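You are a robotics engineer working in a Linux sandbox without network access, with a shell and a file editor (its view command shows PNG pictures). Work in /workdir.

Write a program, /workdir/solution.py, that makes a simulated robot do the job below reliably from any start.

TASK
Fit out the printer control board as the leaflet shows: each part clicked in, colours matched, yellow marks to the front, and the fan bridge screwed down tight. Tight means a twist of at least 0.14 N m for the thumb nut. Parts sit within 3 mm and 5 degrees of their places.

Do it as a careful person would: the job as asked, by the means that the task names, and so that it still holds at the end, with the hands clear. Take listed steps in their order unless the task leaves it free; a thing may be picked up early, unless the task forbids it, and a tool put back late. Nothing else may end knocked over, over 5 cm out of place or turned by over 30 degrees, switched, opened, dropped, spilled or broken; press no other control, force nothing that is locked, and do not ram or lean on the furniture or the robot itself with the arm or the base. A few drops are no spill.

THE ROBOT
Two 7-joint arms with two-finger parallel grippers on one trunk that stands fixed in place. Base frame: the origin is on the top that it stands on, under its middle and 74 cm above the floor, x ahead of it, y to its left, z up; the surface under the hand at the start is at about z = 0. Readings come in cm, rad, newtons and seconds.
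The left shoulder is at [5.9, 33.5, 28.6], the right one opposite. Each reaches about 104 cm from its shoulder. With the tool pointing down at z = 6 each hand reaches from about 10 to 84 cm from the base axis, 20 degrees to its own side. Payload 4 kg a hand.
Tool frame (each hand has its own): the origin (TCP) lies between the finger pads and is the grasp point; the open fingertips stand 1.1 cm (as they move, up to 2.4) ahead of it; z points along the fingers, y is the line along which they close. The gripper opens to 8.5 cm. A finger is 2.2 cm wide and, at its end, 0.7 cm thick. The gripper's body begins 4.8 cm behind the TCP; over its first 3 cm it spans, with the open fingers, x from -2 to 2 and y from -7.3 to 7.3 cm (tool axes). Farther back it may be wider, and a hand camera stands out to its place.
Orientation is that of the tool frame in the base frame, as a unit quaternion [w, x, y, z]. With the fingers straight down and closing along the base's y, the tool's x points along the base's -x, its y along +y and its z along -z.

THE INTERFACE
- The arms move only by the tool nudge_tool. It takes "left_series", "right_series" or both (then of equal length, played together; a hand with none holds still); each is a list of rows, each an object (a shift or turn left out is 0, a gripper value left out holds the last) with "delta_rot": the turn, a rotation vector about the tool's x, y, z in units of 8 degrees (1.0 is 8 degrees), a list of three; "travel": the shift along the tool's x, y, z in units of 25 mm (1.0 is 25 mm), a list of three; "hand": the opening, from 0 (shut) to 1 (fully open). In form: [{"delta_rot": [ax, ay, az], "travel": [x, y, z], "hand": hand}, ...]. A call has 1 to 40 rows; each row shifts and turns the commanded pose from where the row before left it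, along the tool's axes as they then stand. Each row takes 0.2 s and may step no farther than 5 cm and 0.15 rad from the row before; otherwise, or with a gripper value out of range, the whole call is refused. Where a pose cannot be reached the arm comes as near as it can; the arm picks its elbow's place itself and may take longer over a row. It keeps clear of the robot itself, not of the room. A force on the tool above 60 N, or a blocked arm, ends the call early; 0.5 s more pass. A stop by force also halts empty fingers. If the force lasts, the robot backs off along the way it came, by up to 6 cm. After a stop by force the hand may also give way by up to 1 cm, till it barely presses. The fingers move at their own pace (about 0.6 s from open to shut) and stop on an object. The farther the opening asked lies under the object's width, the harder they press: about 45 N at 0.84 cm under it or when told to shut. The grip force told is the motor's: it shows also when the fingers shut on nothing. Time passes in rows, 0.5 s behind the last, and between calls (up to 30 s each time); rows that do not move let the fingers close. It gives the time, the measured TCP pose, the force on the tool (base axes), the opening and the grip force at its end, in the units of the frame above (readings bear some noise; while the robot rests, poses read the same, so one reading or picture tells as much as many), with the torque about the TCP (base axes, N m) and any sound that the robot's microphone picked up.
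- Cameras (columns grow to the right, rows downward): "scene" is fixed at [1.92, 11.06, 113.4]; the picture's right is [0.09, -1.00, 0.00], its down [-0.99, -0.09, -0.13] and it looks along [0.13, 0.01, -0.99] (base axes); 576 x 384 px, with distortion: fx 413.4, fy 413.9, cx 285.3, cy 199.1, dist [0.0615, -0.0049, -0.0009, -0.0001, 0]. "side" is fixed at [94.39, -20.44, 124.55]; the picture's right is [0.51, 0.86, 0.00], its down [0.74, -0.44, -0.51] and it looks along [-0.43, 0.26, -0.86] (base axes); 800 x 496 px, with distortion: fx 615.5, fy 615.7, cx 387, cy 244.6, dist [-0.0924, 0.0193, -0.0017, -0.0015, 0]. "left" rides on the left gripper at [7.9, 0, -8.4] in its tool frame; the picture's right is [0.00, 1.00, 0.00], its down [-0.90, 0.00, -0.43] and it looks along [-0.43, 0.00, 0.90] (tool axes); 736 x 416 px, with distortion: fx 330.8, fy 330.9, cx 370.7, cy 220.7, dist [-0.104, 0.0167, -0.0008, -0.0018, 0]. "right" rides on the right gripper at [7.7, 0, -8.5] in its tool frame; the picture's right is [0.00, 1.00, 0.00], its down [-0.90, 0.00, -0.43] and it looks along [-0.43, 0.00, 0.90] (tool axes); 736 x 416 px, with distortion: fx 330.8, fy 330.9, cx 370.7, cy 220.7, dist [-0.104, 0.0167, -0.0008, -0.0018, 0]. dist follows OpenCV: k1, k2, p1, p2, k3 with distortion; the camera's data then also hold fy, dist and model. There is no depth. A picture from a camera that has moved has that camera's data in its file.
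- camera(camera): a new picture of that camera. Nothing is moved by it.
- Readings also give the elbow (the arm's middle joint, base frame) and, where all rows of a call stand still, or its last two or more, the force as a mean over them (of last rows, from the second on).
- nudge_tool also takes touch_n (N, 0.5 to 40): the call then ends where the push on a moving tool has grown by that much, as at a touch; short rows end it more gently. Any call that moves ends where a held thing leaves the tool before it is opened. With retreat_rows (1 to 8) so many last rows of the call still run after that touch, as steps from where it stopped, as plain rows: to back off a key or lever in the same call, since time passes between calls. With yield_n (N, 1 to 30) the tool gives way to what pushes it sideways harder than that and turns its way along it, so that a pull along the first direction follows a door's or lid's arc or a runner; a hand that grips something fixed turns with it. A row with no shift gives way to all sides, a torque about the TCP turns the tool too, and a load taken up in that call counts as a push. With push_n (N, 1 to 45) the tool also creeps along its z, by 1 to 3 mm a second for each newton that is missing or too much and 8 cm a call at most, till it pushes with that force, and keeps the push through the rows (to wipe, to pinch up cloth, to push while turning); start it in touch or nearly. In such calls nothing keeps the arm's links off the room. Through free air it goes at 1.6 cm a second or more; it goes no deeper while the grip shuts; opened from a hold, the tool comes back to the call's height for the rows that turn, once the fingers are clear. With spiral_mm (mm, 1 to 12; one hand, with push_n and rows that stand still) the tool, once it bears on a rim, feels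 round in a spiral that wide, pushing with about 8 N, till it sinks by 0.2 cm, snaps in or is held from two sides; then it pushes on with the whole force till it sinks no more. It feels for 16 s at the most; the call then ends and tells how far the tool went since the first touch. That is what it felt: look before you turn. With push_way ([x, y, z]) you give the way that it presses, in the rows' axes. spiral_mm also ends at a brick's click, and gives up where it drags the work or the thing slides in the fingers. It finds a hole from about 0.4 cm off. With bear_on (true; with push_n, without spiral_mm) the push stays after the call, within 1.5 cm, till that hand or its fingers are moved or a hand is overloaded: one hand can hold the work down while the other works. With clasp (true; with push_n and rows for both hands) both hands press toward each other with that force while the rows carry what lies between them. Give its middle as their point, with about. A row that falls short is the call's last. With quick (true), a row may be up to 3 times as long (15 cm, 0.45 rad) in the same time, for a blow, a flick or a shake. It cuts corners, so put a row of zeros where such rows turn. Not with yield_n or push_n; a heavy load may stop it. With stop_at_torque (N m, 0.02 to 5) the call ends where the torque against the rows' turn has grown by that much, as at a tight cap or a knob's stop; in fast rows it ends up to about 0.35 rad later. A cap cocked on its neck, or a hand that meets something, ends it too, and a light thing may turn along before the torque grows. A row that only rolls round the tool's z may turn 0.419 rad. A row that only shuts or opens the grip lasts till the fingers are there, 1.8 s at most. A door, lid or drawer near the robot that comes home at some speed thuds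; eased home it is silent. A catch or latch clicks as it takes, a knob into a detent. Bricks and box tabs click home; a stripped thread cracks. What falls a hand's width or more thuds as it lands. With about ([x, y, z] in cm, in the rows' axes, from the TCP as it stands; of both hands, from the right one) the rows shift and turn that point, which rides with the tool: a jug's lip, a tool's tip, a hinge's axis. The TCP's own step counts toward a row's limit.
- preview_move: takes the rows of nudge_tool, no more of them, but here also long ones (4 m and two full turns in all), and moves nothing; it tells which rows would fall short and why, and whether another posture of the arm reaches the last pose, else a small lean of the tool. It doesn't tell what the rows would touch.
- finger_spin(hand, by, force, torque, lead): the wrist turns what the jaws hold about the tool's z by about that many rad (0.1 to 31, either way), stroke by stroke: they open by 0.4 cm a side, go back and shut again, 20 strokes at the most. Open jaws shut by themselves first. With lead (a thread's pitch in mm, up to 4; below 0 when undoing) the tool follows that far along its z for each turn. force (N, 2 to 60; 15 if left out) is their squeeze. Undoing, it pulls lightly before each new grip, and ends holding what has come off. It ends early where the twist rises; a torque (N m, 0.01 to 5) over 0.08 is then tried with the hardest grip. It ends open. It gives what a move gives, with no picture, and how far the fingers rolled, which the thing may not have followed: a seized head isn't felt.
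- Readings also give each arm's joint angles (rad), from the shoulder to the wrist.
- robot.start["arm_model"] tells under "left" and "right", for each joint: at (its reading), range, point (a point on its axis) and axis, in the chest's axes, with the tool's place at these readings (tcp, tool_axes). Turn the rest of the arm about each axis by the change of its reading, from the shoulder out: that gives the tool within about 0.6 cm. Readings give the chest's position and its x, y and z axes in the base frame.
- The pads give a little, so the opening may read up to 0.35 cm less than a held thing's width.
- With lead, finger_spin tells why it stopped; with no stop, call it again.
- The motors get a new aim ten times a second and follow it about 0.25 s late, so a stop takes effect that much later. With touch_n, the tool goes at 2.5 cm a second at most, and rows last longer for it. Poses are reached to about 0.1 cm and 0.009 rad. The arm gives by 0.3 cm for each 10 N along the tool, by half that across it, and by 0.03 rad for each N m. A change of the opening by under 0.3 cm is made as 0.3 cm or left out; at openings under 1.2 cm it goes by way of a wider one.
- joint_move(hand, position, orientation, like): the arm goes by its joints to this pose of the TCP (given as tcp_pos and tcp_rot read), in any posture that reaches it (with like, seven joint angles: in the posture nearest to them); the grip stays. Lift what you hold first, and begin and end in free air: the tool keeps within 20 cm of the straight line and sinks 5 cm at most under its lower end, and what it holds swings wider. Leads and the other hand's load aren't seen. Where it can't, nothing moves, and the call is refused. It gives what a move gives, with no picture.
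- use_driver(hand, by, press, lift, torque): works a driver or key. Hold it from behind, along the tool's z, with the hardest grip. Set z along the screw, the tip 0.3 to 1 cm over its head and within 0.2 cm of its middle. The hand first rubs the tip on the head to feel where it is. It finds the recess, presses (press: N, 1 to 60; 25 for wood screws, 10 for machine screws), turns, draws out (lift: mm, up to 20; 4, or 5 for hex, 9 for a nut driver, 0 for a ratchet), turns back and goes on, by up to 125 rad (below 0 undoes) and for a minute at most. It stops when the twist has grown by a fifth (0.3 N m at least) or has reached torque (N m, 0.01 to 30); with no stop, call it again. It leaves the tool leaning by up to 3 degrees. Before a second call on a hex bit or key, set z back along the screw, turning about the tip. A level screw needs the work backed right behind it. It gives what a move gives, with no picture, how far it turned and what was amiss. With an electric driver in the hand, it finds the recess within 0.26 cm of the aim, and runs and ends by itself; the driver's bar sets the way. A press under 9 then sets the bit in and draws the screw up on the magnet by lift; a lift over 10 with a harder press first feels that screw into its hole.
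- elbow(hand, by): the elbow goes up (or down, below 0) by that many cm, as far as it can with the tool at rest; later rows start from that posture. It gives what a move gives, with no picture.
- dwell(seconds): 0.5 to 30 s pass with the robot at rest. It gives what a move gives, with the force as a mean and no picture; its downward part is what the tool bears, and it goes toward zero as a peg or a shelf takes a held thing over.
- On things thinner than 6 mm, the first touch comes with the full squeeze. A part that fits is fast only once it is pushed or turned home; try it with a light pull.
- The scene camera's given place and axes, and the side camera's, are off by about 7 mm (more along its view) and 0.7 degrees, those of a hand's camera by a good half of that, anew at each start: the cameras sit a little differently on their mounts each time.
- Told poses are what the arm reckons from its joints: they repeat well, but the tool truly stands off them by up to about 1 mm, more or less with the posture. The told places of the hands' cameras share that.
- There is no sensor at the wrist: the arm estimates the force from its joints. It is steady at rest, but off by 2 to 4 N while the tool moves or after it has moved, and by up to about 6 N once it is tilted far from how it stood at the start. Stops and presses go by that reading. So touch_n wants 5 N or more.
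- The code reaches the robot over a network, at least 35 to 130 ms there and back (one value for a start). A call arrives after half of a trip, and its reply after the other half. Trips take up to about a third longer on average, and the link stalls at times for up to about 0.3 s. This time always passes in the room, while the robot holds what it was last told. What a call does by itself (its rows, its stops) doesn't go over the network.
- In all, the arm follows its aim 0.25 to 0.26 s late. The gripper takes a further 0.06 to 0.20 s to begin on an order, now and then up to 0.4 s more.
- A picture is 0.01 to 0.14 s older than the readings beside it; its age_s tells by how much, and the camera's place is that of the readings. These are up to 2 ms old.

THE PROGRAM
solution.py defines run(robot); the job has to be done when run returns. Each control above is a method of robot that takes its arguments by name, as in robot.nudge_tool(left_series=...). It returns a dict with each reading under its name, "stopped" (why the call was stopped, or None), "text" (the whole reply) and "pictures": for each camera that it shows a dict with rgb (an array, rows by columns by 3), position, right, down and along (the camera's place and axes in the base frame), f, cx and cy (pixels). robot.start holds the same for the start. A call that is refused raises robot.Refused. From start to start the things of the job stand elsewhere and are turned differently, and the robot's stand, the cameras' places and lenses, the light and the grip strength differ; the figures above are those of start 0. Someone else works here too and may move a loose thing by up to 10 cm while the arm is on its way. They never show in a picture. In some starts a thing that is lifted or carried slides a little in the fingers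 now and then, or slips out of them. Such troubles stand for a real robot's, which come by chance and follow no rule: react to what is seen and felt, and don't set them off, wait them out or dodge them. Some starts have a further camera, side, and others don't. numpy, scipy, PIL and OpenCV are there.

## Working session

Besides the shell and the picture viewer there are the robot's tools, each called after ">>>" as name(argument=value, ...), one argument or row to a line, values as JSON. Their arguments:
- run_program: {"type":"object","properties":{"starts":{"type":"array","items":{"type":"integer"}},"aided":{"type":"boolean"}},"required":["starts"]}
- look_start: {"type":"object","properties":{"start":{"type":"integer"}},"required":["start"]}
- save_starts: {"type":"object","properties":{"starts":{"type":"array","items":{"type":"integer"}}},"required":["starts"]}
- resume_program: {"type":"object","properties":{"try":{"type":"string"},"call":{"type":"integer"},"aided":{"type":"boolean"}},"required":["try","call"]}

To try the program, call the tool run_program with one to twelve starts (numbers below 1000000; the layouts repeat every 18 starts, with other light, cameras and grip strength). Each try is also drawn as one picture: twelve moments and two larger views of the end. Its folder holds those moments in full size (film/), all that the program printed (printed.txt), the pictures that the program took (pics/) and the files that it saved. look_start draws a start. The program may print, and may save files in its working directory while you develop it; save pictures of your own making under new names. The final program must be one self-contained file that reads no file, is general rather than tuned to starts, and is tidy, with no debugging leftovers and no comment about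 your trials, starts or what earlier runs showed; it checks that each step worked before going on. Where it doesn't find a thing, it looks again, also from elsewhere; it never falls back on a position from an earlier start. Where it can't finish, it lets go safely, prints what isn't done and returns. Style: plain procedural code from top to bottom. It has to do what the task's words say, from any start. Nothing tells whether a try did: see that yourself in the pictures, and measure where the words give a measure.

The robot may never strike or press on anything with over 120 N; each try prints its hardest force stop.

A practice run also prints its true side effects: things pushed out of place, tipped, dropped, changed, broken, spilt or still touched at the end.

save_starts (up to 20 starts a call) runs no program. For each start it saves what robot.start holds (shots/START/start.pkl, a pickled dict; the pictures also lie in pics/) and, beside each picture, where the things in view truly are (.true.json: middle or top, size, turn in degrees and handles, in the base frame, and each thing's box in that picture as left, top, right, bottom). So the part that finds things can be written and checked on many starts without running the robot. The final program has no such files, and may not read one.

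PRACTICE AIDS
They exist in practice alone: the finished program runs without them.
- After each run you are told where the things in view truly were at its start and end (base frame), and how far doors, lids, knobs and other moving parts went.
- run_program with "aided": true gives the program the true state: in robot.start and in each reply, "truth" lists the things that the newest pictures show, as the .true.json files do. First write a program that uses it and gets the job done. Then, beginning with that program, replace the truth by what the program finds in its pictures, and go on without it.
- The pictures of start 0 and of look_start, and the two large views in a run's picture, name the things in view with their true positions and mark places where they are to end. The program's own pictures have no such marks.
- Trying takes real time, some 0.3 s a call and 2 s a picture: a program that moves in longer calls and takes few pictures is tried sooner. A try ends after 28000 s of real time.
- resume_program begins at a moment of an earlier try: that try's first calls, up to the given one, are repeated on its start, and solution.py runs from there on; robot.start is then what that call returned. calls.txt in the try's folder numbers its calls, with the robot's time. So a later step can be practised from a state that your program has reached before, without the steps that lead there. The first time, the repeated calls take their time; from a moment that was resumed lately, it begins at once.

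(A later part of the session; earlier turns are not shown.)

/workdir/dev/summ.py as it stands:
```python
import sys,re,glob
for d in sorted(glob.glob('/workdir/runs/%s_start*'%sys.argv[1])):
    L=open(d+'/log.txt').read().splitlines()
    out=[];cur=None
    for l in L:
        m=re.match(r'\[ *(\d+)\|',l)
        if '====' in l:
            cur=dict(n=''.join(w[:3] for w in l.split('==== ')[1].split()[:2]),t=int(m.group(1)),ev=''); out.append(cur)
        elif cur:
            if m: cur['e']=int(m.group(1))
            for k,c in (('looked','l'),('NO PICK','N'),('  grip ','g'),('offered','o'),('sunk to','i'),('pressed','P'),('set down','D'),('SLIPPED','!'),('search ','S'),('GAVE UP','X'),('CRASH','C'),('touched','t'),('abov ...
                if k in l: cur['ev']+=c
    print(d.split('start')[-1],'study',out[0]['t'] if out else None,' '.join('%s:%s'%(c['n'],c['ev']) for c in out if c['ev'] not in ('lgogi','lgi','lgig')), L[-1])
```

>>> run_program(
  starts=[101,102,103,104,105,106,107,109,110,112,114,111],
  aided=true,
)

```text
start 101: the program ran to its end; ended at 3679 s after 2295 calls; force stops 0; side effects: none; picture: runs/018_start101/film.png
truly, at the start (base frame, cm): orange spacer middle [36.4, -21.9, 1.7], turned 24.0 degrees; orange spacer middle [38.0, -40.3, 1.7], turned -15.0 degrees; fan bridge middle [43.5, -34.5, 2.1], turned -93.0 degrees; purple stepper driver middle [33.9, 10.5, 0.7], turned -71.0 degrees; red stepper driver middle [23.1, 17.8, 0.7], turned -74.0 degrees; blue stepper driver middle [29.1, 24.5, 0.7], turned 164.0 degrees; white stepper driver middle [45.0, 6.1, 0.7], turned 159.0 degrees; processor module middle [20.3, -1.7, 0.7], turned 15.0 degrees; black relay middle [46.8, -1.2, 0.8], turned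 14.0 degrees; red fuse middle [44.3, -18.6, 0.2], turned 87.0 degrees; blue fuse middle [32.3, -39.8, 0.8], turned 38.0 degrees; green terminal block middle [33.3, -53.6, 0.7], turned -130.0 degrees; orange terminal block middle [23.1, -9.2, 0.7], turned 6.0 degrees; thumb nut middle [51.4, -32.5, 0.7], turned -118.0 degrees; thumb nut middle [21.3, -20.7, 0.7], turned -10.0 degrees; bridge rest middle [43.5, -34.5, 0.7], turned -93.0 degrees
truly, at the end (base frame, cm): orange spacer middle [39.1, -15.2, 3.3], turned 23.0 degrees; orange spacer middle [39.1, 3.2, 3.3], turned 73.0 degrees; fan bridge middle [39.1, -5.9, 5.7], turned -90.0 degrees; purple stepper driver middle [35.4, 15.7, 0.7], turned -44.0 degrees; red stepper driver middle [23.3, 9.7, 0.7], turned -44.0 degrees; blue stepper driver middle [40.7, 21.6, 0.7], turned -134.0 degrees; white stepper driver middle [31.3, 25.0, 0.7], turned -179.0 degrees; processor module middle [33.2, -4.6, 2.4], turned -90.0 degrees; black relay middle [34.5, -9.0, 2.9], turned -90.0 degrees; red fuse middle [34.5, 1.2, 2.7], turned 90.0 degrees; blue fuse middle [30.9, 1.2, 2.7], turned 91.0 degrees; green terminal block middle [30.5, -9.4, 2.9], turned -90.0 degrees; orange terminal block middle [30.5, -13.8, 2.9], turned -90.0 degrees; thumb nut middle [39.1, 3.2, 6.0], turned -97.0 degrees; thumb nut middle [39.1, -15.2, 6.0], turned -45.0 degrees; white parts holder middle [30.3, -37.6, 0.9], turned -89.0 degrees
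undone ['purple stepper driver', 'red stepper driver', 'blue stepper driver', 'white stepper driver']

start 102: the program ran to its end; ended at 3332 s after 1976 calls; force stops 0; side effects: none; picture: runs/018_start102/film.png
truly, at the start (base frame, cm): orange spacer middle [15.3, 8.2, 1.7], turned -108.0 degrees; orange spacer middle [15.2, -17.4, 1.7], turned 44.0 degrees; fan bridge middle [40.7, -19.5, 1.6], turned 162.0 degrees; purple stepper driver middle [46.0, 47.9, 0.7], turned -98.0 degrees; red stepper driver middle [20.8, 49.5, 0.7], turned 152.0 degrees; blue stepper driver middle [24.0, 41.5, 0.7], turned -146.0 degrees; white stepper driver middle [11.3, 18.0, 0.7], turned -97.0 degrees; processor module middle [13.1, 26.4, 0.7], turned 20.0 degrees; black relay middle [34.2, 35.2, 0.8], turned 159.0 degrees; red fuse middle [41.8, 10.3, 0.2], turned 78.0 degrees; blue fuse middle [20.3, 31.2, 0.2], turned -81.0 degrees; green terminal block middle [26.9, -3.9, 1.3], turned 49.0 degrees; orange terminal block middle [31.3, 6.7, 1.3], turned 117.0 degrees; thumb nut middle [41.4, 5.1, 0.7], turned -171.0 degrees; thumb nut middle [55.2, -7.4, 0.7], turned 141.0 degrees; bridge rest middle [37.3, -9.0, 0.7], turned -92.0 degrees
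truly, at the end (base frame, cm): orange spacer middle [34.1, 28.2, 3.3], turned -65.0 degrees; orange spacer middle [34.1, 9.8, 3.3], turned 89.0 degrees; fan bridge middle [34.1, 19.1, 5.7], turned -90.0 degrees; purple stepper driver middle [56.4, -16.7, 1.0], turned -46.0 degrees; red stepper driver middle [37.5, 1.2, 0.7], turned 135.0 degrees; blue stepper driver middle [43.5, -11.4, 0.7], turned -135.0 degrees; white stepper driver middle [34.1, 13.3, 3.0], turned -90.0 degrees; processor module middle [28.1, 20.4, 2.4], turned -90.0 degrees; black relay middle [29.5, 16.0, 2.9], turned -90.0 degrees; red fuse middle [29.5, 26.2, 2.7], turned 90.0 degrees; blue fuse middle [25.9, 26.2, 2.7], turned -90.0 degrees; green terminal block middle [25.5, 15.6, 2.9], turned -90.0 degrees; orange terminal block middle [25.5, 11.2, 2.9], turned -90.0 degrees; thumb nut middle [34.1, 28.2, 6.0], turned -150.0 degrees; thumb nut middle [34.1, 9.8, 6.0], turned 163.0 degrees; leaflet middle [57.0, 22.6, 13.3], turned -91.0 degrees
undone ['purple stepper driver', 'red stepper driver', 'blue stepper driver']

start 103: the program ran to its end; ended at 3030 s after 1664 calls; force stops 0; side effects: none; picture: runs/018_start103/film.png
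truly, at the start (base frame, cm): orange spacer middle [12.9, -15.6, 2.3], turned 7.0 degrees; orange spacer middle [1.9, -11.7, 1.7], turned -143.0 degrees; fan bridge middle [34.5, 6.6, 1.5], turned 77.0 degrees; purple stepper driver middle [15.3, 41.1, 0.7], turned 119.0 degrees; red stepper driver middle [10.6, 11.2, 0.7], turned -160.0 degrees; blue stepper driver middle [7.9, 41.4, 0.7], turned 165.0 degrees; white stepper driver middle [29.6, 49.8, 0.7], turned -130.0 degrees; processor module middle [23.9, 40.5, 0.7], turned -29.0 degrees; black relay middle [14.0, 27.6, 0.8], turned 78.0 degrees; red fuse middle [28.6, -25.7, 0.2], turned 55.0 degrees; blue fuse middle [17.7, 20.6, 0.8], turned -91.0 degrees; green terminal block middle [42.5, -5.7, 0.7], turned 174.0 degrees; orange terminal block middle [26.0, 3.8, 0.8], turned 152.0 degrees; thumb nut middle [30.7, -20.0, 0.7], turned -103.0 degrees; thumb nut middle [3.1, -15.6, 0.7], turned 171.0 degrees; bridge rest middle [33.3, -9.0, 0.7], turned -90.0 degrees
truly, at the end (base frame, cm): orange spacer middle [29.1, 28.2, 3.3], turned -81.0 degrees; orange spacer middle [29.1, 9.8, 3.3], turned -99.0 degrees; fan bridge middle [29.2, 19.0, 5.7], turned 90.0 degrees; purple stepper driver middle [29.1, 24.7, 3.0], turned -90.0 degrees; red stepper driver middle [41.0, -19.3, 0.7], turned 91.0 degrees; blue stepper driver middle [29.1, 17.1, 3.0], turned -90.0 degrees; white stepper driver middle [49.6, -22.7, 0.7], turned 135.0 degrees; processor module middle [23.1, 20.4, 2.4], turned -90.0 degrees; black relay middle [24.5, 16.0, 2.9], turned -90.0 degrees; red fuse middle [24.5, 26.2, 2.7], turned 90.0 degrees; blue fuse middle [20.9, 26.2, 2.7], turned 90.0 degrees; green terminal block middle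 [20.5, 15.6, 2.9], turned -90.0 degrees; orange terminal block middle [20.5, 11.2, 2.9], turned -90.0 degrees; thumb nut middle [29.1, 28.2, 6.0], turned -92.0 degrees; thumb nut middle [29.1, 9.8, 6.0], turned -171.0 degrees; bridge rest middle [33.3, -9.0, 0.7], turned -90.0 degrees
undone ['red stepper driver', 'white stepper driver']

start 104: the program ran to its end; ended at 5476 s after 3747 calls; force stops 0; side effects: none; picture: runs/018_start104/film.png
truly, at the start (base frame, cm): orange spacer middle [8.6, 20.2, 1.7], turned 6.0 degrees; orange spacer middle [-2.4, -18.6, 1.7], turned -42.0 degrees; fan bridge middle [20.7, -12.2, 2.1], turned -135.0 degrees; purple stepper driver middle [59.6, 29.2, 0.7], turned -125.0 degrees; red stepper driver middle [50.7, 21.1, 0.7], turned -40.0 degrees; blue stepper driver middle [51.2, 56.2, 0.7], turned 61.0 degrees; white stepper driver middle [43.9, 47.0, 0.7], turned 46.0 degrees; processor module middle [52.7, 32.2, 0.7], turned 52.0 degrees; black relay middle [34.8, 29.9, 0.8], turned 1.0 degrees; red fuse middle [19.6, -2.3, 0.8], turned 16.0 degrees; blue fuse middle [33.4, -22.7, 0.2], turned -10.0 degrees; green terminal block middle [10.5, 2.8, 1.0], turned 133.0 degrees; orange terminal block middle [25.9, -25.2, 0.7], turned -106.0 degrees; thumb nut middle [-1.0, -9.8, 0.7], turned 125.0 degrees; thumb nut middle [14.1, 7.0, 1.0], turned 35.0 degrees; leaflet middle [53.1, -3.4, 13.3], turned -142.0 degrees
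truly, at the end (base frame, cm): orange spacer middle [31.1, 4.0, 3.3], turned -7.0 degrees; orange spacer middle [44.1, 17.1, 3.3], turned 48.0 degrees; fan bridge middle [37.6, 10.6, 5.7], turned -135.0 degrees; purple stepper driver middle [52.6, 15.8, 0.7], turned -135.0 degrees; red stepper driver middle [47.2, 9.7, 0.7], turned -45.0 degrees; blue stepper driver middle [44.3, 28.3, 0.7], turned 45.0 degrees; white stepper driver middle [50.5, 22.0, 0.7], turned -2.0 degrees; processor module middle [34.3, 15.8, 2.4], turned -135.0 degrees; black relay middle [32.1, 11.7, 2.9], turned -135.0 degrees; red fuse middle [19.6, -2.3, 0.8], turned 16.0 degrees; blue fuse middle [36.9, 21.5, 2.7], turned -135.0 degrees; green terminal block middle [10.5, 2.8, 1.0], turned 133.0 degrees; orange terminal block middle [25.9, 11.1, 2.9], turned -135.0 degrees; thumb nut middle [44.0, 17.1, 6.0], turned 178.0 degrees; thumb nut middle [14.1, 7.0, 1.0], turned 35.0 degrees; bridge rest middle [20.7, -12.2, 0.7], turned -135.0 degrees
undone ['purple stepper driver', 'red stepper driver', 'blue stepper driver', 'white stepper driver', 'red fuse', 'green terminal block', 'right thumb nut']

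start 105: the program ran to its end; ended at 3697 s after 2314 calls; force stops 0; side effects: none; picture: runs/018_start105/film.png
truly, at the start (base frame, cm): orange spacer middle [17.6, -35.4, 1.7], turned 10.0 degrees; orange spacer middle [40.0, -30.6, 1.7], turned -178.0 degrees; fan bridge middle [59.1, -29.7, 1.0], turned -166.0 degrees; purple stepper driver middle [15.5, 23.9, 0.7], turned -42.0 degrees; red stepper driver middle [45.3, 10.4, 0.7], turned 23.0 degrees; blue stepper driver middle [21.5, 26.0, 0.7], turned -13.0 degrees; white stepper driver middle [37.0, 34.8, 0.7], turned -109.0 degrees; processor module middle [40.5, 26.3, 0.7], turned 75.0 degrees; black relay middle [15.8, 6.7, 0.8], turned 170.0 degrees; red fuse middle [39.8, -41.1, 0.2], turned -125.0 degrees; blue fuse middle [25.1, -10.5, 0.2], turned -49.0 degrees; green terminal block middle [31.6, -30.6, 1.3], turned -45.0 degrees; orange terminal block middle [32.5, -50.8, 0.7], turned -92.0 degrees; thumb nut middle [40.0, -22.8, 0.7], turned -3.0 degrees; thumb nut middle [41.3, -55.4, 0.7], turned -37.0 degrees; leaflet middle [59.3, 1.2, 13.3], turned -92.0 degrees
truly, at the end (base frame, cm): orange spacer middle [39.1, 3.2, 3.3], turned 11.0 degrees; orange spacer middle [39.1, -15.2, 3.3], turned -134.0 degrees; fan bridge middle [39.1, -5.9, 5.7], turned -90.0 degrees; purple stepper driver middle [23.5, -2.0, 0.7], turned 0.0 degrees; red stepper driver middle [35.8, 16.5, 0.7], turned 54.0 degrees; blue stepper driver middle [41.5, 13.0, 0.7], turned 0.0 degrees; white stepper driver middle [43.8, 18.5, 0.7], turned -135.0 degrees; processor module middle [33.2, -4.6, 2.5], turned -90.0 degrees; black relay middle [34.5, -9.0, 2.9], turned -89.0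 degrees; red fuse middle [34.5, 1.2, 2.7], turned -90.0 degrees; blue fuse middle [30.9, 1.2, 2.7], turned -89.0 degrees; green terminal block middle [30.5, -9.4, 2.9], turned -90.0 degrees; orange terminal block middle [30.5, -13.8, 2.9], turned -90.0 degrees; thumb nut middle [39.1, -15.2, 6.0], turned -30.0 degrees; thumb nut middle [39.1, 3.2, 6.0], turned 50.0 degrees; white parts holder middle [29.9, -30.8, 0.9], turned -88.0 degrees
undone ['purple stepper driver', 'red stepper driver', 'blue stepper driver', 'white stepper driver']

start 106: the program ran to its end; ended at 3782 s after 2354 calls; force stops 0; side effects: none; picture: runs/018_start106/film.png
truly, at the start (base frame, cm): orange spacer middle [41.2, 19.3, 1.7], turned 33.0 degrees; orange spacer middle [24.6, -4.7, 2.3], turned 93.0 degrees; fan bridge middle [49.3, -9.1, 2.1], turned -62.0 degrees; purple stepper driver middle [32.2, 52.3, 0.7], turned -52.0 degrees; red stepper driver middle [30.0, 36.2, 0.7], turned 12.0 degrees; blue stepper driver middle [18.6, 35.0, 0.7], turned -38.0 degrees; white stepper driver middle [16.5, 16.4, 0.7], turned -145.0 degrees; processor module middle [14.4, 25.5, 0.7], turned 4.0 degrees; black relay middle [15.2, 44.5, 0.8], turned -154.0 degrees; red fuse middle [38.8, 7.9, 0.2], turned 74.0 degrees; blue fuse middle [10.2, 12.1, 0.2], turned 143.0 degrees; green terminal block middle [20.0, -13.3, 0.7], turned -3.0 degrees; orange terminal block middle [27.3, -8.9, 1.3], turned -88.0 degrees; thumb nut middle [28.4, -18.2, 1.3], turned 91.0 degrees; thumb nut middle [25.8, 3.6, 0.7], turned -140.0 degrees; leaflet middle [56.0, 27.4, 13.3], turned -92.0 degrees
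truly, at the end (base frame, cm): orange spacer middle [34.1, 28.2, 3.3], turned 28.0 degrees; orange spacer middle [34.1, 9.8, 3.3], turned 139.0 degrees; fan bridge middle [34.2, 19.1, 5.7], turned -90.0 degrees; purple stepper driver middle [37.4, -5.0, 0.7], turned -179.0 degrees; red stepper driver middle [38.2, 0.6, 0.7], turned -46.0 degrees; blue stepper driver middle [38.4, -13.6, 0.7], turned 45.0 degrees; white stepper driver middle [22.4, 4.1, 0.7], turned -179.0 degrees; processor module middle [28.2, 20.4, 2.4], turned -90.0 degrees; black relay middle [29.5, 16.0, 2.9], turned -90.0 degrees; red fuse middle [29.5, 26.2, 2.7], turned 90.0 degrees; blue fuse middle [25.9, 26.2, 2.7], turned 90.0 degrees; green terminal block middle [25.5, 15.6, 2.9], turned -90.0 degrees; orange terminal block middle [25.5, 11.2, 2.9], turned -90.0 degrees; thumb nut middle [34.1, 28.2, 6.0], turned 154.0 degrees; thumb nut middle [34.1, 9.8, 6.0], turned -165.0 degrees; leaflet middle [56.0, 27.4, 13.3], turned -92.0 degrees
undone ['purple stepper driver', 'red stepper driver', 'blue stepper driver', 'white stepper driver']

start 107: the program ran to its end; ended at 4117 s after 2600 calls; force stops 0; side effects: none; picture: runs/018_start107/film.png
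truly, at the start (base frame, cm): orange spacer middle [36.5, 22.5, 1.7], turned -9.0 degrees; orange spacer middle [39.4, -3.0, 1.7], turned 25.0 degrees; fan bridge middle [37.7, -11.2, 1.1], turned -175.0 degrees; purple stepper driver middle [41.0, 41.8, 0.7], turned -101.0 degrees; red stepper driver middle [5.4, 19.1, 0.7], turned 72.0 degrees; blue stepper driver middle [31.9, 51.9, 0.7], turned 122.0 degrees; white stepper driver middle [12.4, 64.3, 0.7], turned -80.0 degrees; processor module middle [22.8, 37.9, 0.7], turned 64.0 degrees; black relay middle [14.8, 26.9, 0.8], turned -107.0 degrees; red fuse middle [9.8, -1.6, 0.2], turned -108.0 degrees; blue fuse middle [14.9, -11.3, 0.2], turned 61.0 degrees; green terminal block middle [10.3, 15.0, 0.7], turned 108.0 degrees; orange terminal block middle [10.9, -8.9, 0.7], turned -86.0 degrees; thumb nut middle [14.8, 11.1, 0.7], turned -83.0 degrees; thumb nut middle [38.0, -19.7, 0.7], turned 53.0 degrees; leaflet middle [52.1, 16.6, 13.3], turned -89.0 degrees
truly, at the end (base frame, cm): orange spacer middle [29.1, 9.8, 3.3], turned -54.0 degrees; orange spacer middle [29.1, 28.2, 3.3], turned 69.0 degrees; fan bridge middle [29.0, 19.1, 5.7], turned -90.0 degrees; purple stepper driver middle [37.7, 15.6, 0.7], turned -135.0 degrees; red stepper driver middle [35.4, 3.5, 0.7], turned -46.0 degrees; blue stepper driver middle [38.4, 27.9, 0.7], turned 0.0 degrees; white stepper driver middle [37.5, 10.1, 0.7], turned -179.0 degrees; processor module middle [23.2, 20.4, 2.4], turned -90.0 degrees; black relay middle [24.5, 16.0, 2.9], turned -89.0 degrees; red fuse middle [24.5, 26.2, 2.7], turned 90.0 degrees; blue fuse middle [20.9, 26.2, 2.7], turned -90.0 degrees; green terminal block middle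 [20.5, 15.6, 2.9], turned -90.0 degrees; orange terminal block middle [20.5, 11.2, 2.9], turned -90.0 degrees; thumb nut middle [29.1, 28.2, 6.0], turned -149.0 degrees; thumb nut middle [29.1, 9.8, 6.0], turned 75.0 degrees; leaflet middle [52.1, 16.6, 13.3], turned -89.0 degrees
undone ['purple stepper driver', 'red stepper driver', 'blue stepper driver', 'white stepper driver']

start 109: the program ran to its end; ended at 3760 s after 2252 calls; force stops 0; side effects: none; picture: runs/018_start109/film.png
truly, at the start (base frame, cm): orange spacer middle [44.8, -7.9, 1.7], turned -157.0 degrees; orange spacer middle [9.1, 6.8, 1.7], turned 77.0 degrees; fan bridge middle [34.6, -12.0, 2.1], turned -72.0 degrees; purple stepper driver middle [17.3, 33.9, 0.7], turned 122.0 degrees; red stepper driver middle [18.8, 50.7, 0.7], turned -106.0 degrees; blue stepper driver middle [9.3, 26.3, 0.7], turned 9.0 degrees; white stepper driver middle [25.2, 43.2, 0.7], turned 51.0 degrees; processor module middle [18.2, 39.4, 0.7], turned 166.0 degrees; black relay middle [10.9, 43.8, 0.8], turned -69.0 degrees; red fuse middle [7.9, 19.7, 0.2], turned -27.0 degrees; blue fuse middle [32.7, 1.5, 0.2], turned 127.0 degrees; green terminal block middle [1.7, -10.8, 0.7], turned -144.0 degrees; orange terminal block middle [11.4, -16.0, 0.7], turned -21.0 degrees; thumb nut middle [15.5, 24.8, 0.7], turned -176.0 degrees; thumb nut middle [37.8, 13.5, 0.7], turned -145.0 degrees; leaflet middle [51.9, 24.4, 13.3], turned -88.0 degrees
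truly, at the end (base frame, cm): orange spacer middle [29.1, 28.2, 3.3], turned -113.0 degrees; orange spacer middle [29.1, 9.8, 3.3], turned 161.0 degrees; fan bridge middle [29.1, 19.0, 5.7], turned -90.0 degrees; purple stepper driver middle [37.7, 6.6, 0.7], turned 45.0 degrees; red stepper driver middle [41.3, -10.6, 0.7], turned 45.0 degrees; blue stepper driver middle [29.1, 17.1, 3.0], turned -90.0 degrees; white stepper driver middle [41.3, -2.4, 0.7], turned -45.0 degrees; processor module middle [23.2, 20.4, 2.5], turned -90.0 degrees; black relay middle [24.5, 16.0, 2.9], turned -91.0 degrees; red fuse middle [24.5, 26.2, 2.7], turned -90.0 degrees; blue fuse middle [20.9, 26.2, 2.7], turned 90.0 degrees; green terminal block middle [20.5, 15.6, 2.9], turned -90.0 degrees; orange terminal block middle [20.5, 11.2, 2.9], turned -90.0 degrees; thumb nut middle [29.1, 28.2, 6.0], turned 158.0 degrees; thumb nut middle [29.1, 9.8, 6.0], turned 145.0 degrees; white parts holder middle [21.3, -9.0, 0.9], turned -90.0 degrees
undone ['purple stepper driver', 'red stepper driver', 'white stepper driver']

start 110: the program ran to its end; ended at 4117 s after 2472 calls; force stops 0; side effects: none; picture: runs/018_start110/film.png
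truly, at the start (base frame, cm): orange spacer middle [37.9, -24.3, 1.7], turned -50.0 degrees; orange spacer middle [14.2, 4.3, 1.7], turned -60.0 degrees; fan bridge middle [43.3, -14.0, 2.1], turned -90.0 degrees; purple stepper driver middle [25.0, 39.3, 0.7], turned 156.0 degrees; red stepper driver middle [21.3, 62.8, 0.7], turned 81.0 degrees; blue stepper driver middle [21.3, 25.8, 0.7], turned -153.0 degrees; white stepper driver middle [26.1, 31.3, 0.7], turned 20.0 degrees; processor module middle [45.7, 12.1, 0.7], turned 114.0 degrees; black relay middle [20.6, 6.1, 0.8], turned 157.0 degrees; red fuse middle [37.8, -18.1, 0.5], turned -86.0 degrees; blue fuse middle [22.7, 21.5, 0.2], turned 34.0 degrees; green terminal block middle [44.2, -1.2, 0.7], turned 90.0 degrees; orange terminal block middle [53.4, -14.3, 0.7], turned 147.0 degrees; thumb nut middle [18.7, -24.1, 0.7], turned 130.0 degrees; thumb nut middle [16.1, -5.4, 0.7], turned 65.0 degrees; white parts holder middle [31.7, -10.3, 0.9], turned -86.0 degrees
truly, at the end (base frame, cm): orange spacer middle [39.1, 4.8, 3.3], turned -7.0 degrees; orange spacer middle [39.1, 23.1, 3.3], turned -109.0 degrees; fan bridge middle [39.0, 13.9, 5.7], turned -90.0 degrees; purple stepper driver middle [31.5, 34.2, 0.7], turned 177.0 degrees; red stepper driver middle [47.2, 3.5, 0.7], turned -90.0 degrees; blue stepper driver middle [22.6, 13.1, 0.7], turned -180.0 degrees; white stepper driver middle [47.0, 19.6, 0.7], turned 90.0 degrees; processor module middle [33.2, 15.4, 2.4], turned -90.0 degrees; black relay middle [34.5, 11.0, 2.9], turned -90.0 degrees; red fuse middle [37.8, -18.1, 0.5], turned -86.0 degrees; blue fuse middle [30.9, 21.2, 2.7], turned 90.0 degrees; green terminal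 block middle [30.5, 10.6, 2.9], turned -90.0 degrees; orange terminal block middle [30.5, 6.2, 2.9], turned -90.0 degrees; thumb nut middle [39.1, 4.8, 6.0], turned 137.0 degrees; thumb nut middle [39.1, 23.2, 6.0], turned -142.0 degrees; leaflet middle [62.3, 11.9, 13.3], turned -90.0 degrees
undone ['purple stepper driver', 'red stepper driver', 'blue stepper driver', 'white stepper driver', 'red fuse']

start 112: the program ran to its end; ended at 3286 s after 1973 calls; force stops 0; side effects: none; picture: runs/018_start112/film.png
truly, at the start (base frame, cm): orange spacer middle [41.0, -23.0, 1.7], turned -71.0 degrees; orange spacer middle [26.8, -9.9, 2.3], turned 105.0 degrees; fan bridge middle [40.3, -6.6, 2.1], turned -80.0 degrees; purple stepper driver middle [14.5, 28.9, 0.7], turned -88.0 degrees; red stepper driver middle [19.3, 46.5, 0.7], turned 111.0 degrees; blue stepper driver middle [25.6, 31.9, 0.7], turned -141.0 degrees; white stepper driver middle [15.8, 17.9, 0.7], turned -81.0 degrees; processor module middle [22.3, 38.6, 0.7], turned -124.0 degrees; black relay middle [40.7, 25.7, 0.8], turned 39.0 degrees; red fuse middle [18.9, 13.9, 0.2], turned 100.0 degrees; blue fuse middle [43.2, 9.1, 0.2], turned -8.0 degrees; green terminal block middle [42.2, 16.4, 0.7], turned -125.0 degrees; orange terminal block middle [31.3, -1.7, 1.3], turned 23.0 degrees; thumb nut middle [15.1, -21.7, 0.7], turned -16.0 degrees; thumb nut middle [14.8, -3.2, 0.7], turned -80.0 degrees; leaflet middle [56.3, 10.4, 13.3], turned -88.0 degrees
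truly, at the end (base frame, cm): orange spacer middle [34.1, 28.2, 3.3], turned -24.0 degrees; orange spacer middle [34.1, 9.8, 3.3], turned 107.0 degrees; fan bridge middle [34.1, 19.0, 5.7], turned -90.0 degrees; purple stepper driver middle [46.6, -26.3, 0.7], turned -135.0 degrees; red stepper driver middle [31.9, -22.5, 0.7], turned 90.0 degrees; blue stepper driver middle [34.1, 17.1, 3.0], turned -90.0 degrees; white stepper driver middle [37.5, -16.9, 0.7], turned 180.0 degrees; processor module middle [28.2, 20.4, 2.4], turned -90.0 degrees; black relay middle [29.5, 16.0, 2.9], turned -89.0 degrees; red fuse middle [29.5, 26.2, 2.7], turned 90.0 degrees; blue fuse middle [25.9, 26.2, 2.7], turned -90.0 degrees; green terminal block middle [25.5, 15.6, 2.9], turned -90.0 degrees; orange terminal block middle [25.5, 11.2, 2.9], turned -90.0 degrees; thumb nut middle [34.1, 28.2, 6.0], turned 43.0 degrees; thumb nut middle [34.1, 9.8, 6.0], turned -64.0 degrees; leaflet middle [56.3, 10.4, 13.3], turned -88.0 degrees
undone ['purple stepper driver', 'red stepper driver', 'white stepper driver']

start 114: the program ran to its end; ended at 2799 s after 1599 calls; force stops 0; side effects: none; picture: runs/018_start114/film.png
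truly, at the start (base frame, cm): orange spacer middle [19.9, -11.0, 1.7], turned -157.0 degrees; orange spacer middle [14.7, -29.4, 1.7], turned -127.0 degrees; fan bridge middle [49.0, -21.2, 0.7], turned -143.0 degrees; purple stepper driver middle [14.5, 18.9, 0.7], turned 115.0 degrees; red stepper driver middle [50.6, 38.4, 0.7], turned -37.0 degrees; blue stepper driver middle [28.0, 36.2, 0.7], turned 138.0 degrees; white stepper driver middle [26.7, 19.3, 0.7], turned 6.0 degrees; processor module middle [38.5, 31.8, 0.7], turned 75.0 degrees; black relay middle [27.4, 30.5, 0.8], turned -85.0 degrees; red fuse middle [17.3, 8.9, 0.2], turned 168.0 degrees; blue fuse middle [34.4, -27.7, 0.2], turned 16.0 degrees; green terminal block middle [42.7, -2.0, 0.7], turned -136.0 degrees; orange terminal block middle [12.0, -3.2, 0.7], turned -128.0 degrees; thumb nut middle [33.9, 1.7, 1.2], turned 80.0 degrees; thumb nut middle [45.2, 12.5, 0.7], turned 162.0 degrees; cone insert middle [43.3, 69.5, 2.2], turned 90.0 degrees
truly, at the end (base frame, cm): orange spacer middle [39.1, 4.8, 3.3], turned -157.0 degrees; orange spacer middle [39.1, 23.2, 3.3], turned 144.0 degrees; fan bridge middle [39.1, 13.9, 5.7], turned -90.0 degrees; purple stepper driver middle [23.0, 0.6, 0.7], turned 90.0 degrees; red stepper driver middle [39.1, 15.9, 3.0], turned -90.0 degrees; blue stepper driver middle [31.6, 34.3, 0.7], turned 137.0 degrees; white stepper driver middle [39.1, 8.3, 3.0], turned -90.0 degrees; processor module middle [33.2, 15.4, 2.4], turned -90.0 degrees; black relay middle [34.5, 11.0, 2.9], turned -90.0 degrees; red fuse middle [34.5, 21.2, 2.7], turned 90.0 degrees; blue fuse middle [30.9, 21.2, 2.7], turned -89.0 degrees; green terminal block middle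 [30.5, 10.6, 2.9], turned -90.0 degrees; orange terminal block middle [30.5, 6.2, 2.9], turned -90.0 degrees; thumb nut middle [39.1, 4.8, 6.0], turned 45.0 degrees; thumb nut middle [39.1, 23.2, 6.0], turned 133.0 degrees; bridge rest middle [42.7, -13.6, 0.7], turned -92.0 degrees
undone ['purple stepper driver', 'blue stepper driver']

start 111: the program ran to its end; ended at 4084 s after 2521 calls; force stops 1, the hardest at 60 N; side effects: cb rest was pushed out of place; picture: runs/018_start111/film.png
truly, at the start (base frame, cm): orange spacer middle [31.8, -41.1, 2.3], turned -57.0 degrees; orange spacer middle [39.7, -21.8, 1.7], turned -37.0 degrees; fan bridge middle [49.0, -39.3, 1.0], turned 152.0 degrees; purple stepper driver middle [52.2, 20.4, 0.7], turned -5.0 degrees; red stepper driver middle [14.7, 35.0, 0.7], turned -9.0 degrees; blue stepper driver middle [33.4, 16.2, 0.7], turned -177.0 degrees; white stepper driver middle [30.0, 30.2, 0.7], turned -70.0 degrees; processor module middle [29.1, 22.0, 0.7], turned -73.0 degrees; black relay middle [11.6, 14.9, 0.8], turned 148.0 degrees; red fuse middle [21.2, -12.7, 0.2], turned 131.0 degrees; blue fuse middle [22.8, -16.1, 0.2], turned -48.0 degrees; green terminal block middle [44.7, -7.7, 0.7], turned 112.0 degrees; orange terminal block middle [43.7, -20.4, 0.7], turned 95.0 degrees; thumb nut middle [24.9, -7.7, 0.7], turned 99.0 degrees; thumb nut middle [43.4, -2.3, 0.8], turned -110.0 degrees; bridge rest middle [43.6, -36.5, 0.7], turned -106.0 degrees
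truly, at the end (base frame, cm): orange spacer middle [39.1, -15.2, 3.3], turned -12.0 degrees; orange spacer middle [39.1, 3.2, 3.3], turned -37.0 degrees; fan bridge middle [39.0, -6.0, 4.7], turned 90.0 degrees; purple stepper driver middle [41.4, 15.7, 0.7], turned -45.0 degrees; red stepper driver middle [23.0, -2.5, 0.7], turned -89.0 degrees; blue stepper driver middle [34.7, 12.9, 0.7], turned -179.0 degrees; white stepper driver middle [41.1, 24.6, 0.7], turned -90.0 degrees; processor module middle [33.2, -4.6, 2.4], turned -90.0 degrees; black relay middle [34.5, -9.0, 2.9], turned -90.0 degrees; red fuse middle [34.5, 1.2, 2.7], turned 89.0 degrees; blue fuse middle [30.9, 1.2, 2.7], turned -90.0 degrees; green terminal block middle [30.5, -9.4, 2.9], turned -90.0 degrees; orange terminal block middle [30.5, -13.8, 2.9], turned -90.0 degrees; thumb nut middle [39.1, -15.2, 6.0], turned 31.0 degrees; thumb nut middle [39.1, 3.2, 6.0], turned 179.0 degrees; leaflet middle [61.4, -5.1, 13.3], turned -94.0 degrees
undone ['purple stepper driver', 'red stepper driver', 'blue stepper driver', 'white stepper driver']
```

```bash
cd /workdir/dev; ls; ls ../runs | tail -20; python3 summ.py 018 | head -150
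```

```text
boot.pkl
boot.py
boot0.pkl
build.py
cal.pkl
cal1.py
cal2.py
cal_all.py
cam0.py
cands.pkl
chain.py
chain2.py
chain3.py
colours.pkl
colours.py
ed.py
endtruth.py
errs.py
errs2.py
fitboard.py
fitboard2.py
fitdims.py
fitfinger.py
fitfinger2.py
fitfurn.py
fits.py
furn.pkl
inh.py
inh2.py
inh3.py
ins.sh
kin_test.py
lg.sh
lib.py
mkfits.py
mont.py
nut1.py
nut2.py
plan1.py
q.py
scene1.py
scene2.py
scene3.py
sfm.py
show.py
show11.py
slides.py
src
summ.py
t_body.py
t_collect.py
t_full.py
t_motion.py
t_nut.py
t_part.py
t_press.py
t_probe.py
t_settle.py
t_study.py
t_util.py
tones.py
truth.pkl
014_start95
014_start96
014_start97
014_start98
015_start91
016_start96
017_start100
017_start99
018_start101
018_start102
018_start103
018_start104
018_start105
018_start106
018_start107
018_start109
018_start110
018_start111
018_start112
018_start114
101 study 80 purste:lgDlgDlgDlgDlgDlgDlgDlgDlgDllSlgDlgDlgDlgDlgDlgDlgDlgXD redste:lgDlgDlgDlgDlgDlgDlgDlgDlgDlgDlgDlgDlgDlgDlgDlgDlgDlgDX bluste:lgDlgDlgDlgDlgDlgDlgDlgDlgDlgDlgDlgDlgDlgDlgDlgDlgDlgDX whiste:lgDlgDlgDlgDlgDlgDlgDlgDlgDlgDlgDlgDlgDlgDlgDlgDlgDlgDX rel:lgogiP promod:lgiP redfus:lgDlgogiP blufus:lgogiP orater:lgogiP greter:lgogiP [3679|7167] cpu 762.78
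102 study 79 purste:lgDlgDlgDlgDlgDlgDlgDlgDlg!SlgDlgDlgDlgDlgDlgDlgDlgDlgXD redste:lgDlgDlgDlgDlgDlgDlgDlgDlgDlgDlgDlgDlgDlgDlgDlgDlgDlgDX bluste:lgDlgDlgDlgDlgDlgDlgDlgDlgDlgDlgDlgDlgDlgDlgDlgDlgDlgDX whiste:lgogiP rel:lgogiP promod:lgDlgiP redfus:lgogiiP blufus:lgDlgogiP orater:lgogiP greter:lgogiP fanbri:lg!Slgi [3332|6178] cpu 688.02
103 study 172 purste:lgDlgiP redste:lgDlgDlgDlgDlgDlgDlgDlgDlgDlgDlgDlgDlgDlgDlgDlgDlgDlgDX bluste:lgrrrrDlgiP whiste:lgDlgDlgDlgDlgDlgDlgDlgDlgDllSlgDlgDlgDlgDlgDlgDlgDlgXD rel:lgDlgogiP promod:lgDlgiP redfus:lgogiP blufus:lgDlgogiP orater:llgogiP greter:lgogiP rigspa:rrrrlgi rigthu:rlrgig [3030|5264] cpu 605.41
104 study 166 purste:lgDlgDlgDlgDlgDlgDlgDlgDlgDlgDlgDlgDlgDlgDlgDlgDlgDlgDX redste:lgDlgDlgDlgDlgDlgDlgDlgDlgDlgDlgDlgDlgDlgDlgDlgDlgDlgDX bluste:lgDlgDlgDlgDlgDlgDlgDlgDlgDlgDlgDlgDlgDlgDlgDlgDlgDlgDX whiste:lgDlgDlgDlgDlgDlgDlgDlgDlgDlgDlgDlgDlgDlgDlgDlgDlgDlgDX rel:lgoogiP promod:lgiiPlgiPlgiPlgiiDlgiP redfus:lNlNlNlNllNlNlglNlNlNlSlNlNlNlNllSrSSSSlNlNlNlNlNlNlglNlNlNlNlNX blufus:lrrgog!SlgrrogiP orater:lgogiP greter:SSSSSSX lefspa:rlrgi rigspa:lrrrrgogi lefthu:rlrgig rigthu:SSSSSSX [5476|9558] cpu 1188.76
105 study 80 purste:lgDlgDlgDlgDlgDlgDlgDlgDlgDlgDlgDlgDlgDlgDlgDlgDlgDlgDX redste:lgDlgDlgDlgDlgDlgDlgDlgDlgDlgDlgDlgDlgDlgDlgDlgDlg!Slg!SX bluste:lgDlgDlgDlgDlgDlgDlgDlgDlgDlgDlgDlgDlgDlgDlgDlgDlgDlgDX whiste:lgDlgDlgDlgDlgDlgDlgDlgDlgDlgDlgDlgDlgDlgDlgDlgDlgDlgDX rel:lgogiP promod:lgiP redfus:lgogiP blufus:lgogiP orater:lgogiP greter:lgogiP lefthu:lg!Slg!Slgig [3697|6833] cpu 756.99
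106 study 79 purste:lgDlgDlgDlgDlgDlgDlgDlgDlgDlgDlgDlgDlgDlgDlgDlgDlgDlgDX redste:lgDlgDlgDlgDlgDlgDlgDlgDlgDlgDlgDlgDlgDlgDlgDlgDlgDlgDX bluste:llSlgDlgDlgDlgDlgDlgDlgDlgDlgDlgDlgDlgDlgDlgDlgDlgDlgXD whiste:lgDlgDlgDlgDlgDlgDlgDlgDlgDlgDlgDlgDlgDlgDlgDlgDlgDlgDX rel:lgDlgiP promod:rlgiP redfus:lgDlgogiP blufus:lgDlgogiP orater:lgogiP greter:lgDlgogiP [3782|7135] cpu 777.63
107 study 82 purste:lgDlgDlgDlgDlgDlgDlgDlgDlgDlgDlgDllSlgDlgDlgDlgDlgDlgXD redste:rlgDlgDlgDlgDlgDlgDlgDlgDlgDlglgDlgDlgDlgDlgDlgDlgDlgDlgXD bluste:lgDlgDlgDlgDlgDlgDlgDlgDlgDlgDlgDlgDlgDlgDlgDlgDlgDlgDX whiste:lgDlgDlgDlgDlgDlgDlgDlgDlgDlgDlgDlgDlgDlgDlgDlgDlgDlgDX rel:lgoDlgogiP promod:lgiP redfus:lgDlgDlgDlgDlgDlgDlgDlgDlgDlgogiP blufus:lgogiP orater:rlgoogiP greter:rrlgDlgDlgogiP [4117|7729] cpu 866.01
109 study 82 purste:rlgDlgDlgDlgDlgDlgDlg!SlgDlgDlgDlgDlgDlgDlgDlgDlgDlgDlgDX redste:lgDlgDlgDlgDlgDlgDlgDlgDlgDlgDlgDlgDlgDlgDlgDlgDlgDlgDX bluste:rlNrrrrlSlgrrrrrrrrDrlgrrrrrrrrDlgrrrrrrrrDrlgDlgiP whiste:lgDlgDlgDlgDlgDlgDlgDlgDlgDlgDlgDlgDlgDlgDlgDlgDlgDlgDX rel:lgDlgiiP promod:lgDlgDlgiP redfus:lgDlgDlgogiP blufus:lgDlgogrrrrDlgogiP orater:lgogDlgiP greter:rlgogiP lefthu:rlg!Slgig [3760|7438] cpu 785.54
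110 study 74 purste:lgDlgDlgDlgDlgDlgDlgDlgDlgDlgDlgDlgDrlgDlgDlgDlgDlgDlgDX redste:lgDlgDlgDlgDlgDlgDlgDlgDlgDlgDlgDlgDlgDlgDlgDlgDlgDlgDX bluste:lgDlgDlgDlgDlgDlgDlgDlgDlgDlgDlgDlgDlgDlgDlgDlgDlgDlgDX whiste:lgDlgDlgDlgDlgDlgDlgDlgDlgDlgDlgDlgDlgDlgDlgDlgDlgDlgDX rel:lgogiP promod:lgiP redfus:lNlNlNlNlNlNlNlNlNlNlNlNlNlNlNlNlNlNlNlNlNlNlNlNlSlNlNlNlNlNlNlNlNlSX blufus:lgogiP orater:lgoogiP greter:lgDlgogiP [4117|7918] cpu 989.01
111 study 78 purste:lgDlgDlgDlgDlgDlgDlgDlgDlgDlgDlgDlgDlgDlgDlgDlgDlgDlgDX redste:lgDlgDlgDlgDlgDlgDlgDlgDlgDlgDlgDlgDlgDlgDlgDlgDlgDrlgDX bluste:lgDlgDlgDlgDlgDlgDlgDlgDlgDlgDlgDlgDlgDlgDlgDlgDlgDlgDX whiste:lgDlgDlgDlgDlgDlgDlgDlgDlgDlgDlgDlgDlgDlgDlgDlgDlgDlgDX rel:lgogiP promod:lgiP redfus:lgogrriP blufus:rrrrrrrrSrrrrrrrrSrrrrrrrrSrrSlg!SlNlNlNltltltltlglgDlgogiP orater:lgogiP greter:lgogiP fanbri:llgi [4084|7717] cpu 907.97
112 study 81 purste:llSrlgDlgDlgDlgDlgDlgDlgDlgDlgDlgDlgDlgDlgDlgDlgDlgDlgXD redste:lgDlgDlgDlgDlgDlgDlgDlgDlgDlgDlgDlgDlgDlgDlgDlgDlgDlgDX bluste:lgogiP whiste:lgDlgDlgDlgDlgDlgDlgDlgDlgDlgDlgDlgDlgDlgDlgDlgDlgDlgDX rel:lgogiP promod:lgDlgiiP redfus:lgogiP blufus:lgogiP orater:lgDlgoogiP greter:lgogiP [3286|6065] cpu 669.79
114 study 80 purste:lgDlgDlgDlgDlgDlgDllSlgDlgDlgDlg!SlgDlgDlgDlgDlgDlgDlgXD redste:lgogiP bluste:lgDlgDlgDlgDlgDlgDlgDlgDlgDlgDlgDlgDlgDlgDlgDlgDlgDlgDX whiste:lgog!SlgiP rel:lgoogiP promod:lgiP redfus:lg!SlgogiP blufus:lgogiP orater:lgogiP greter:lgoogiP lefspa:rlgogi [2799|5223] cpu 614.13
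```

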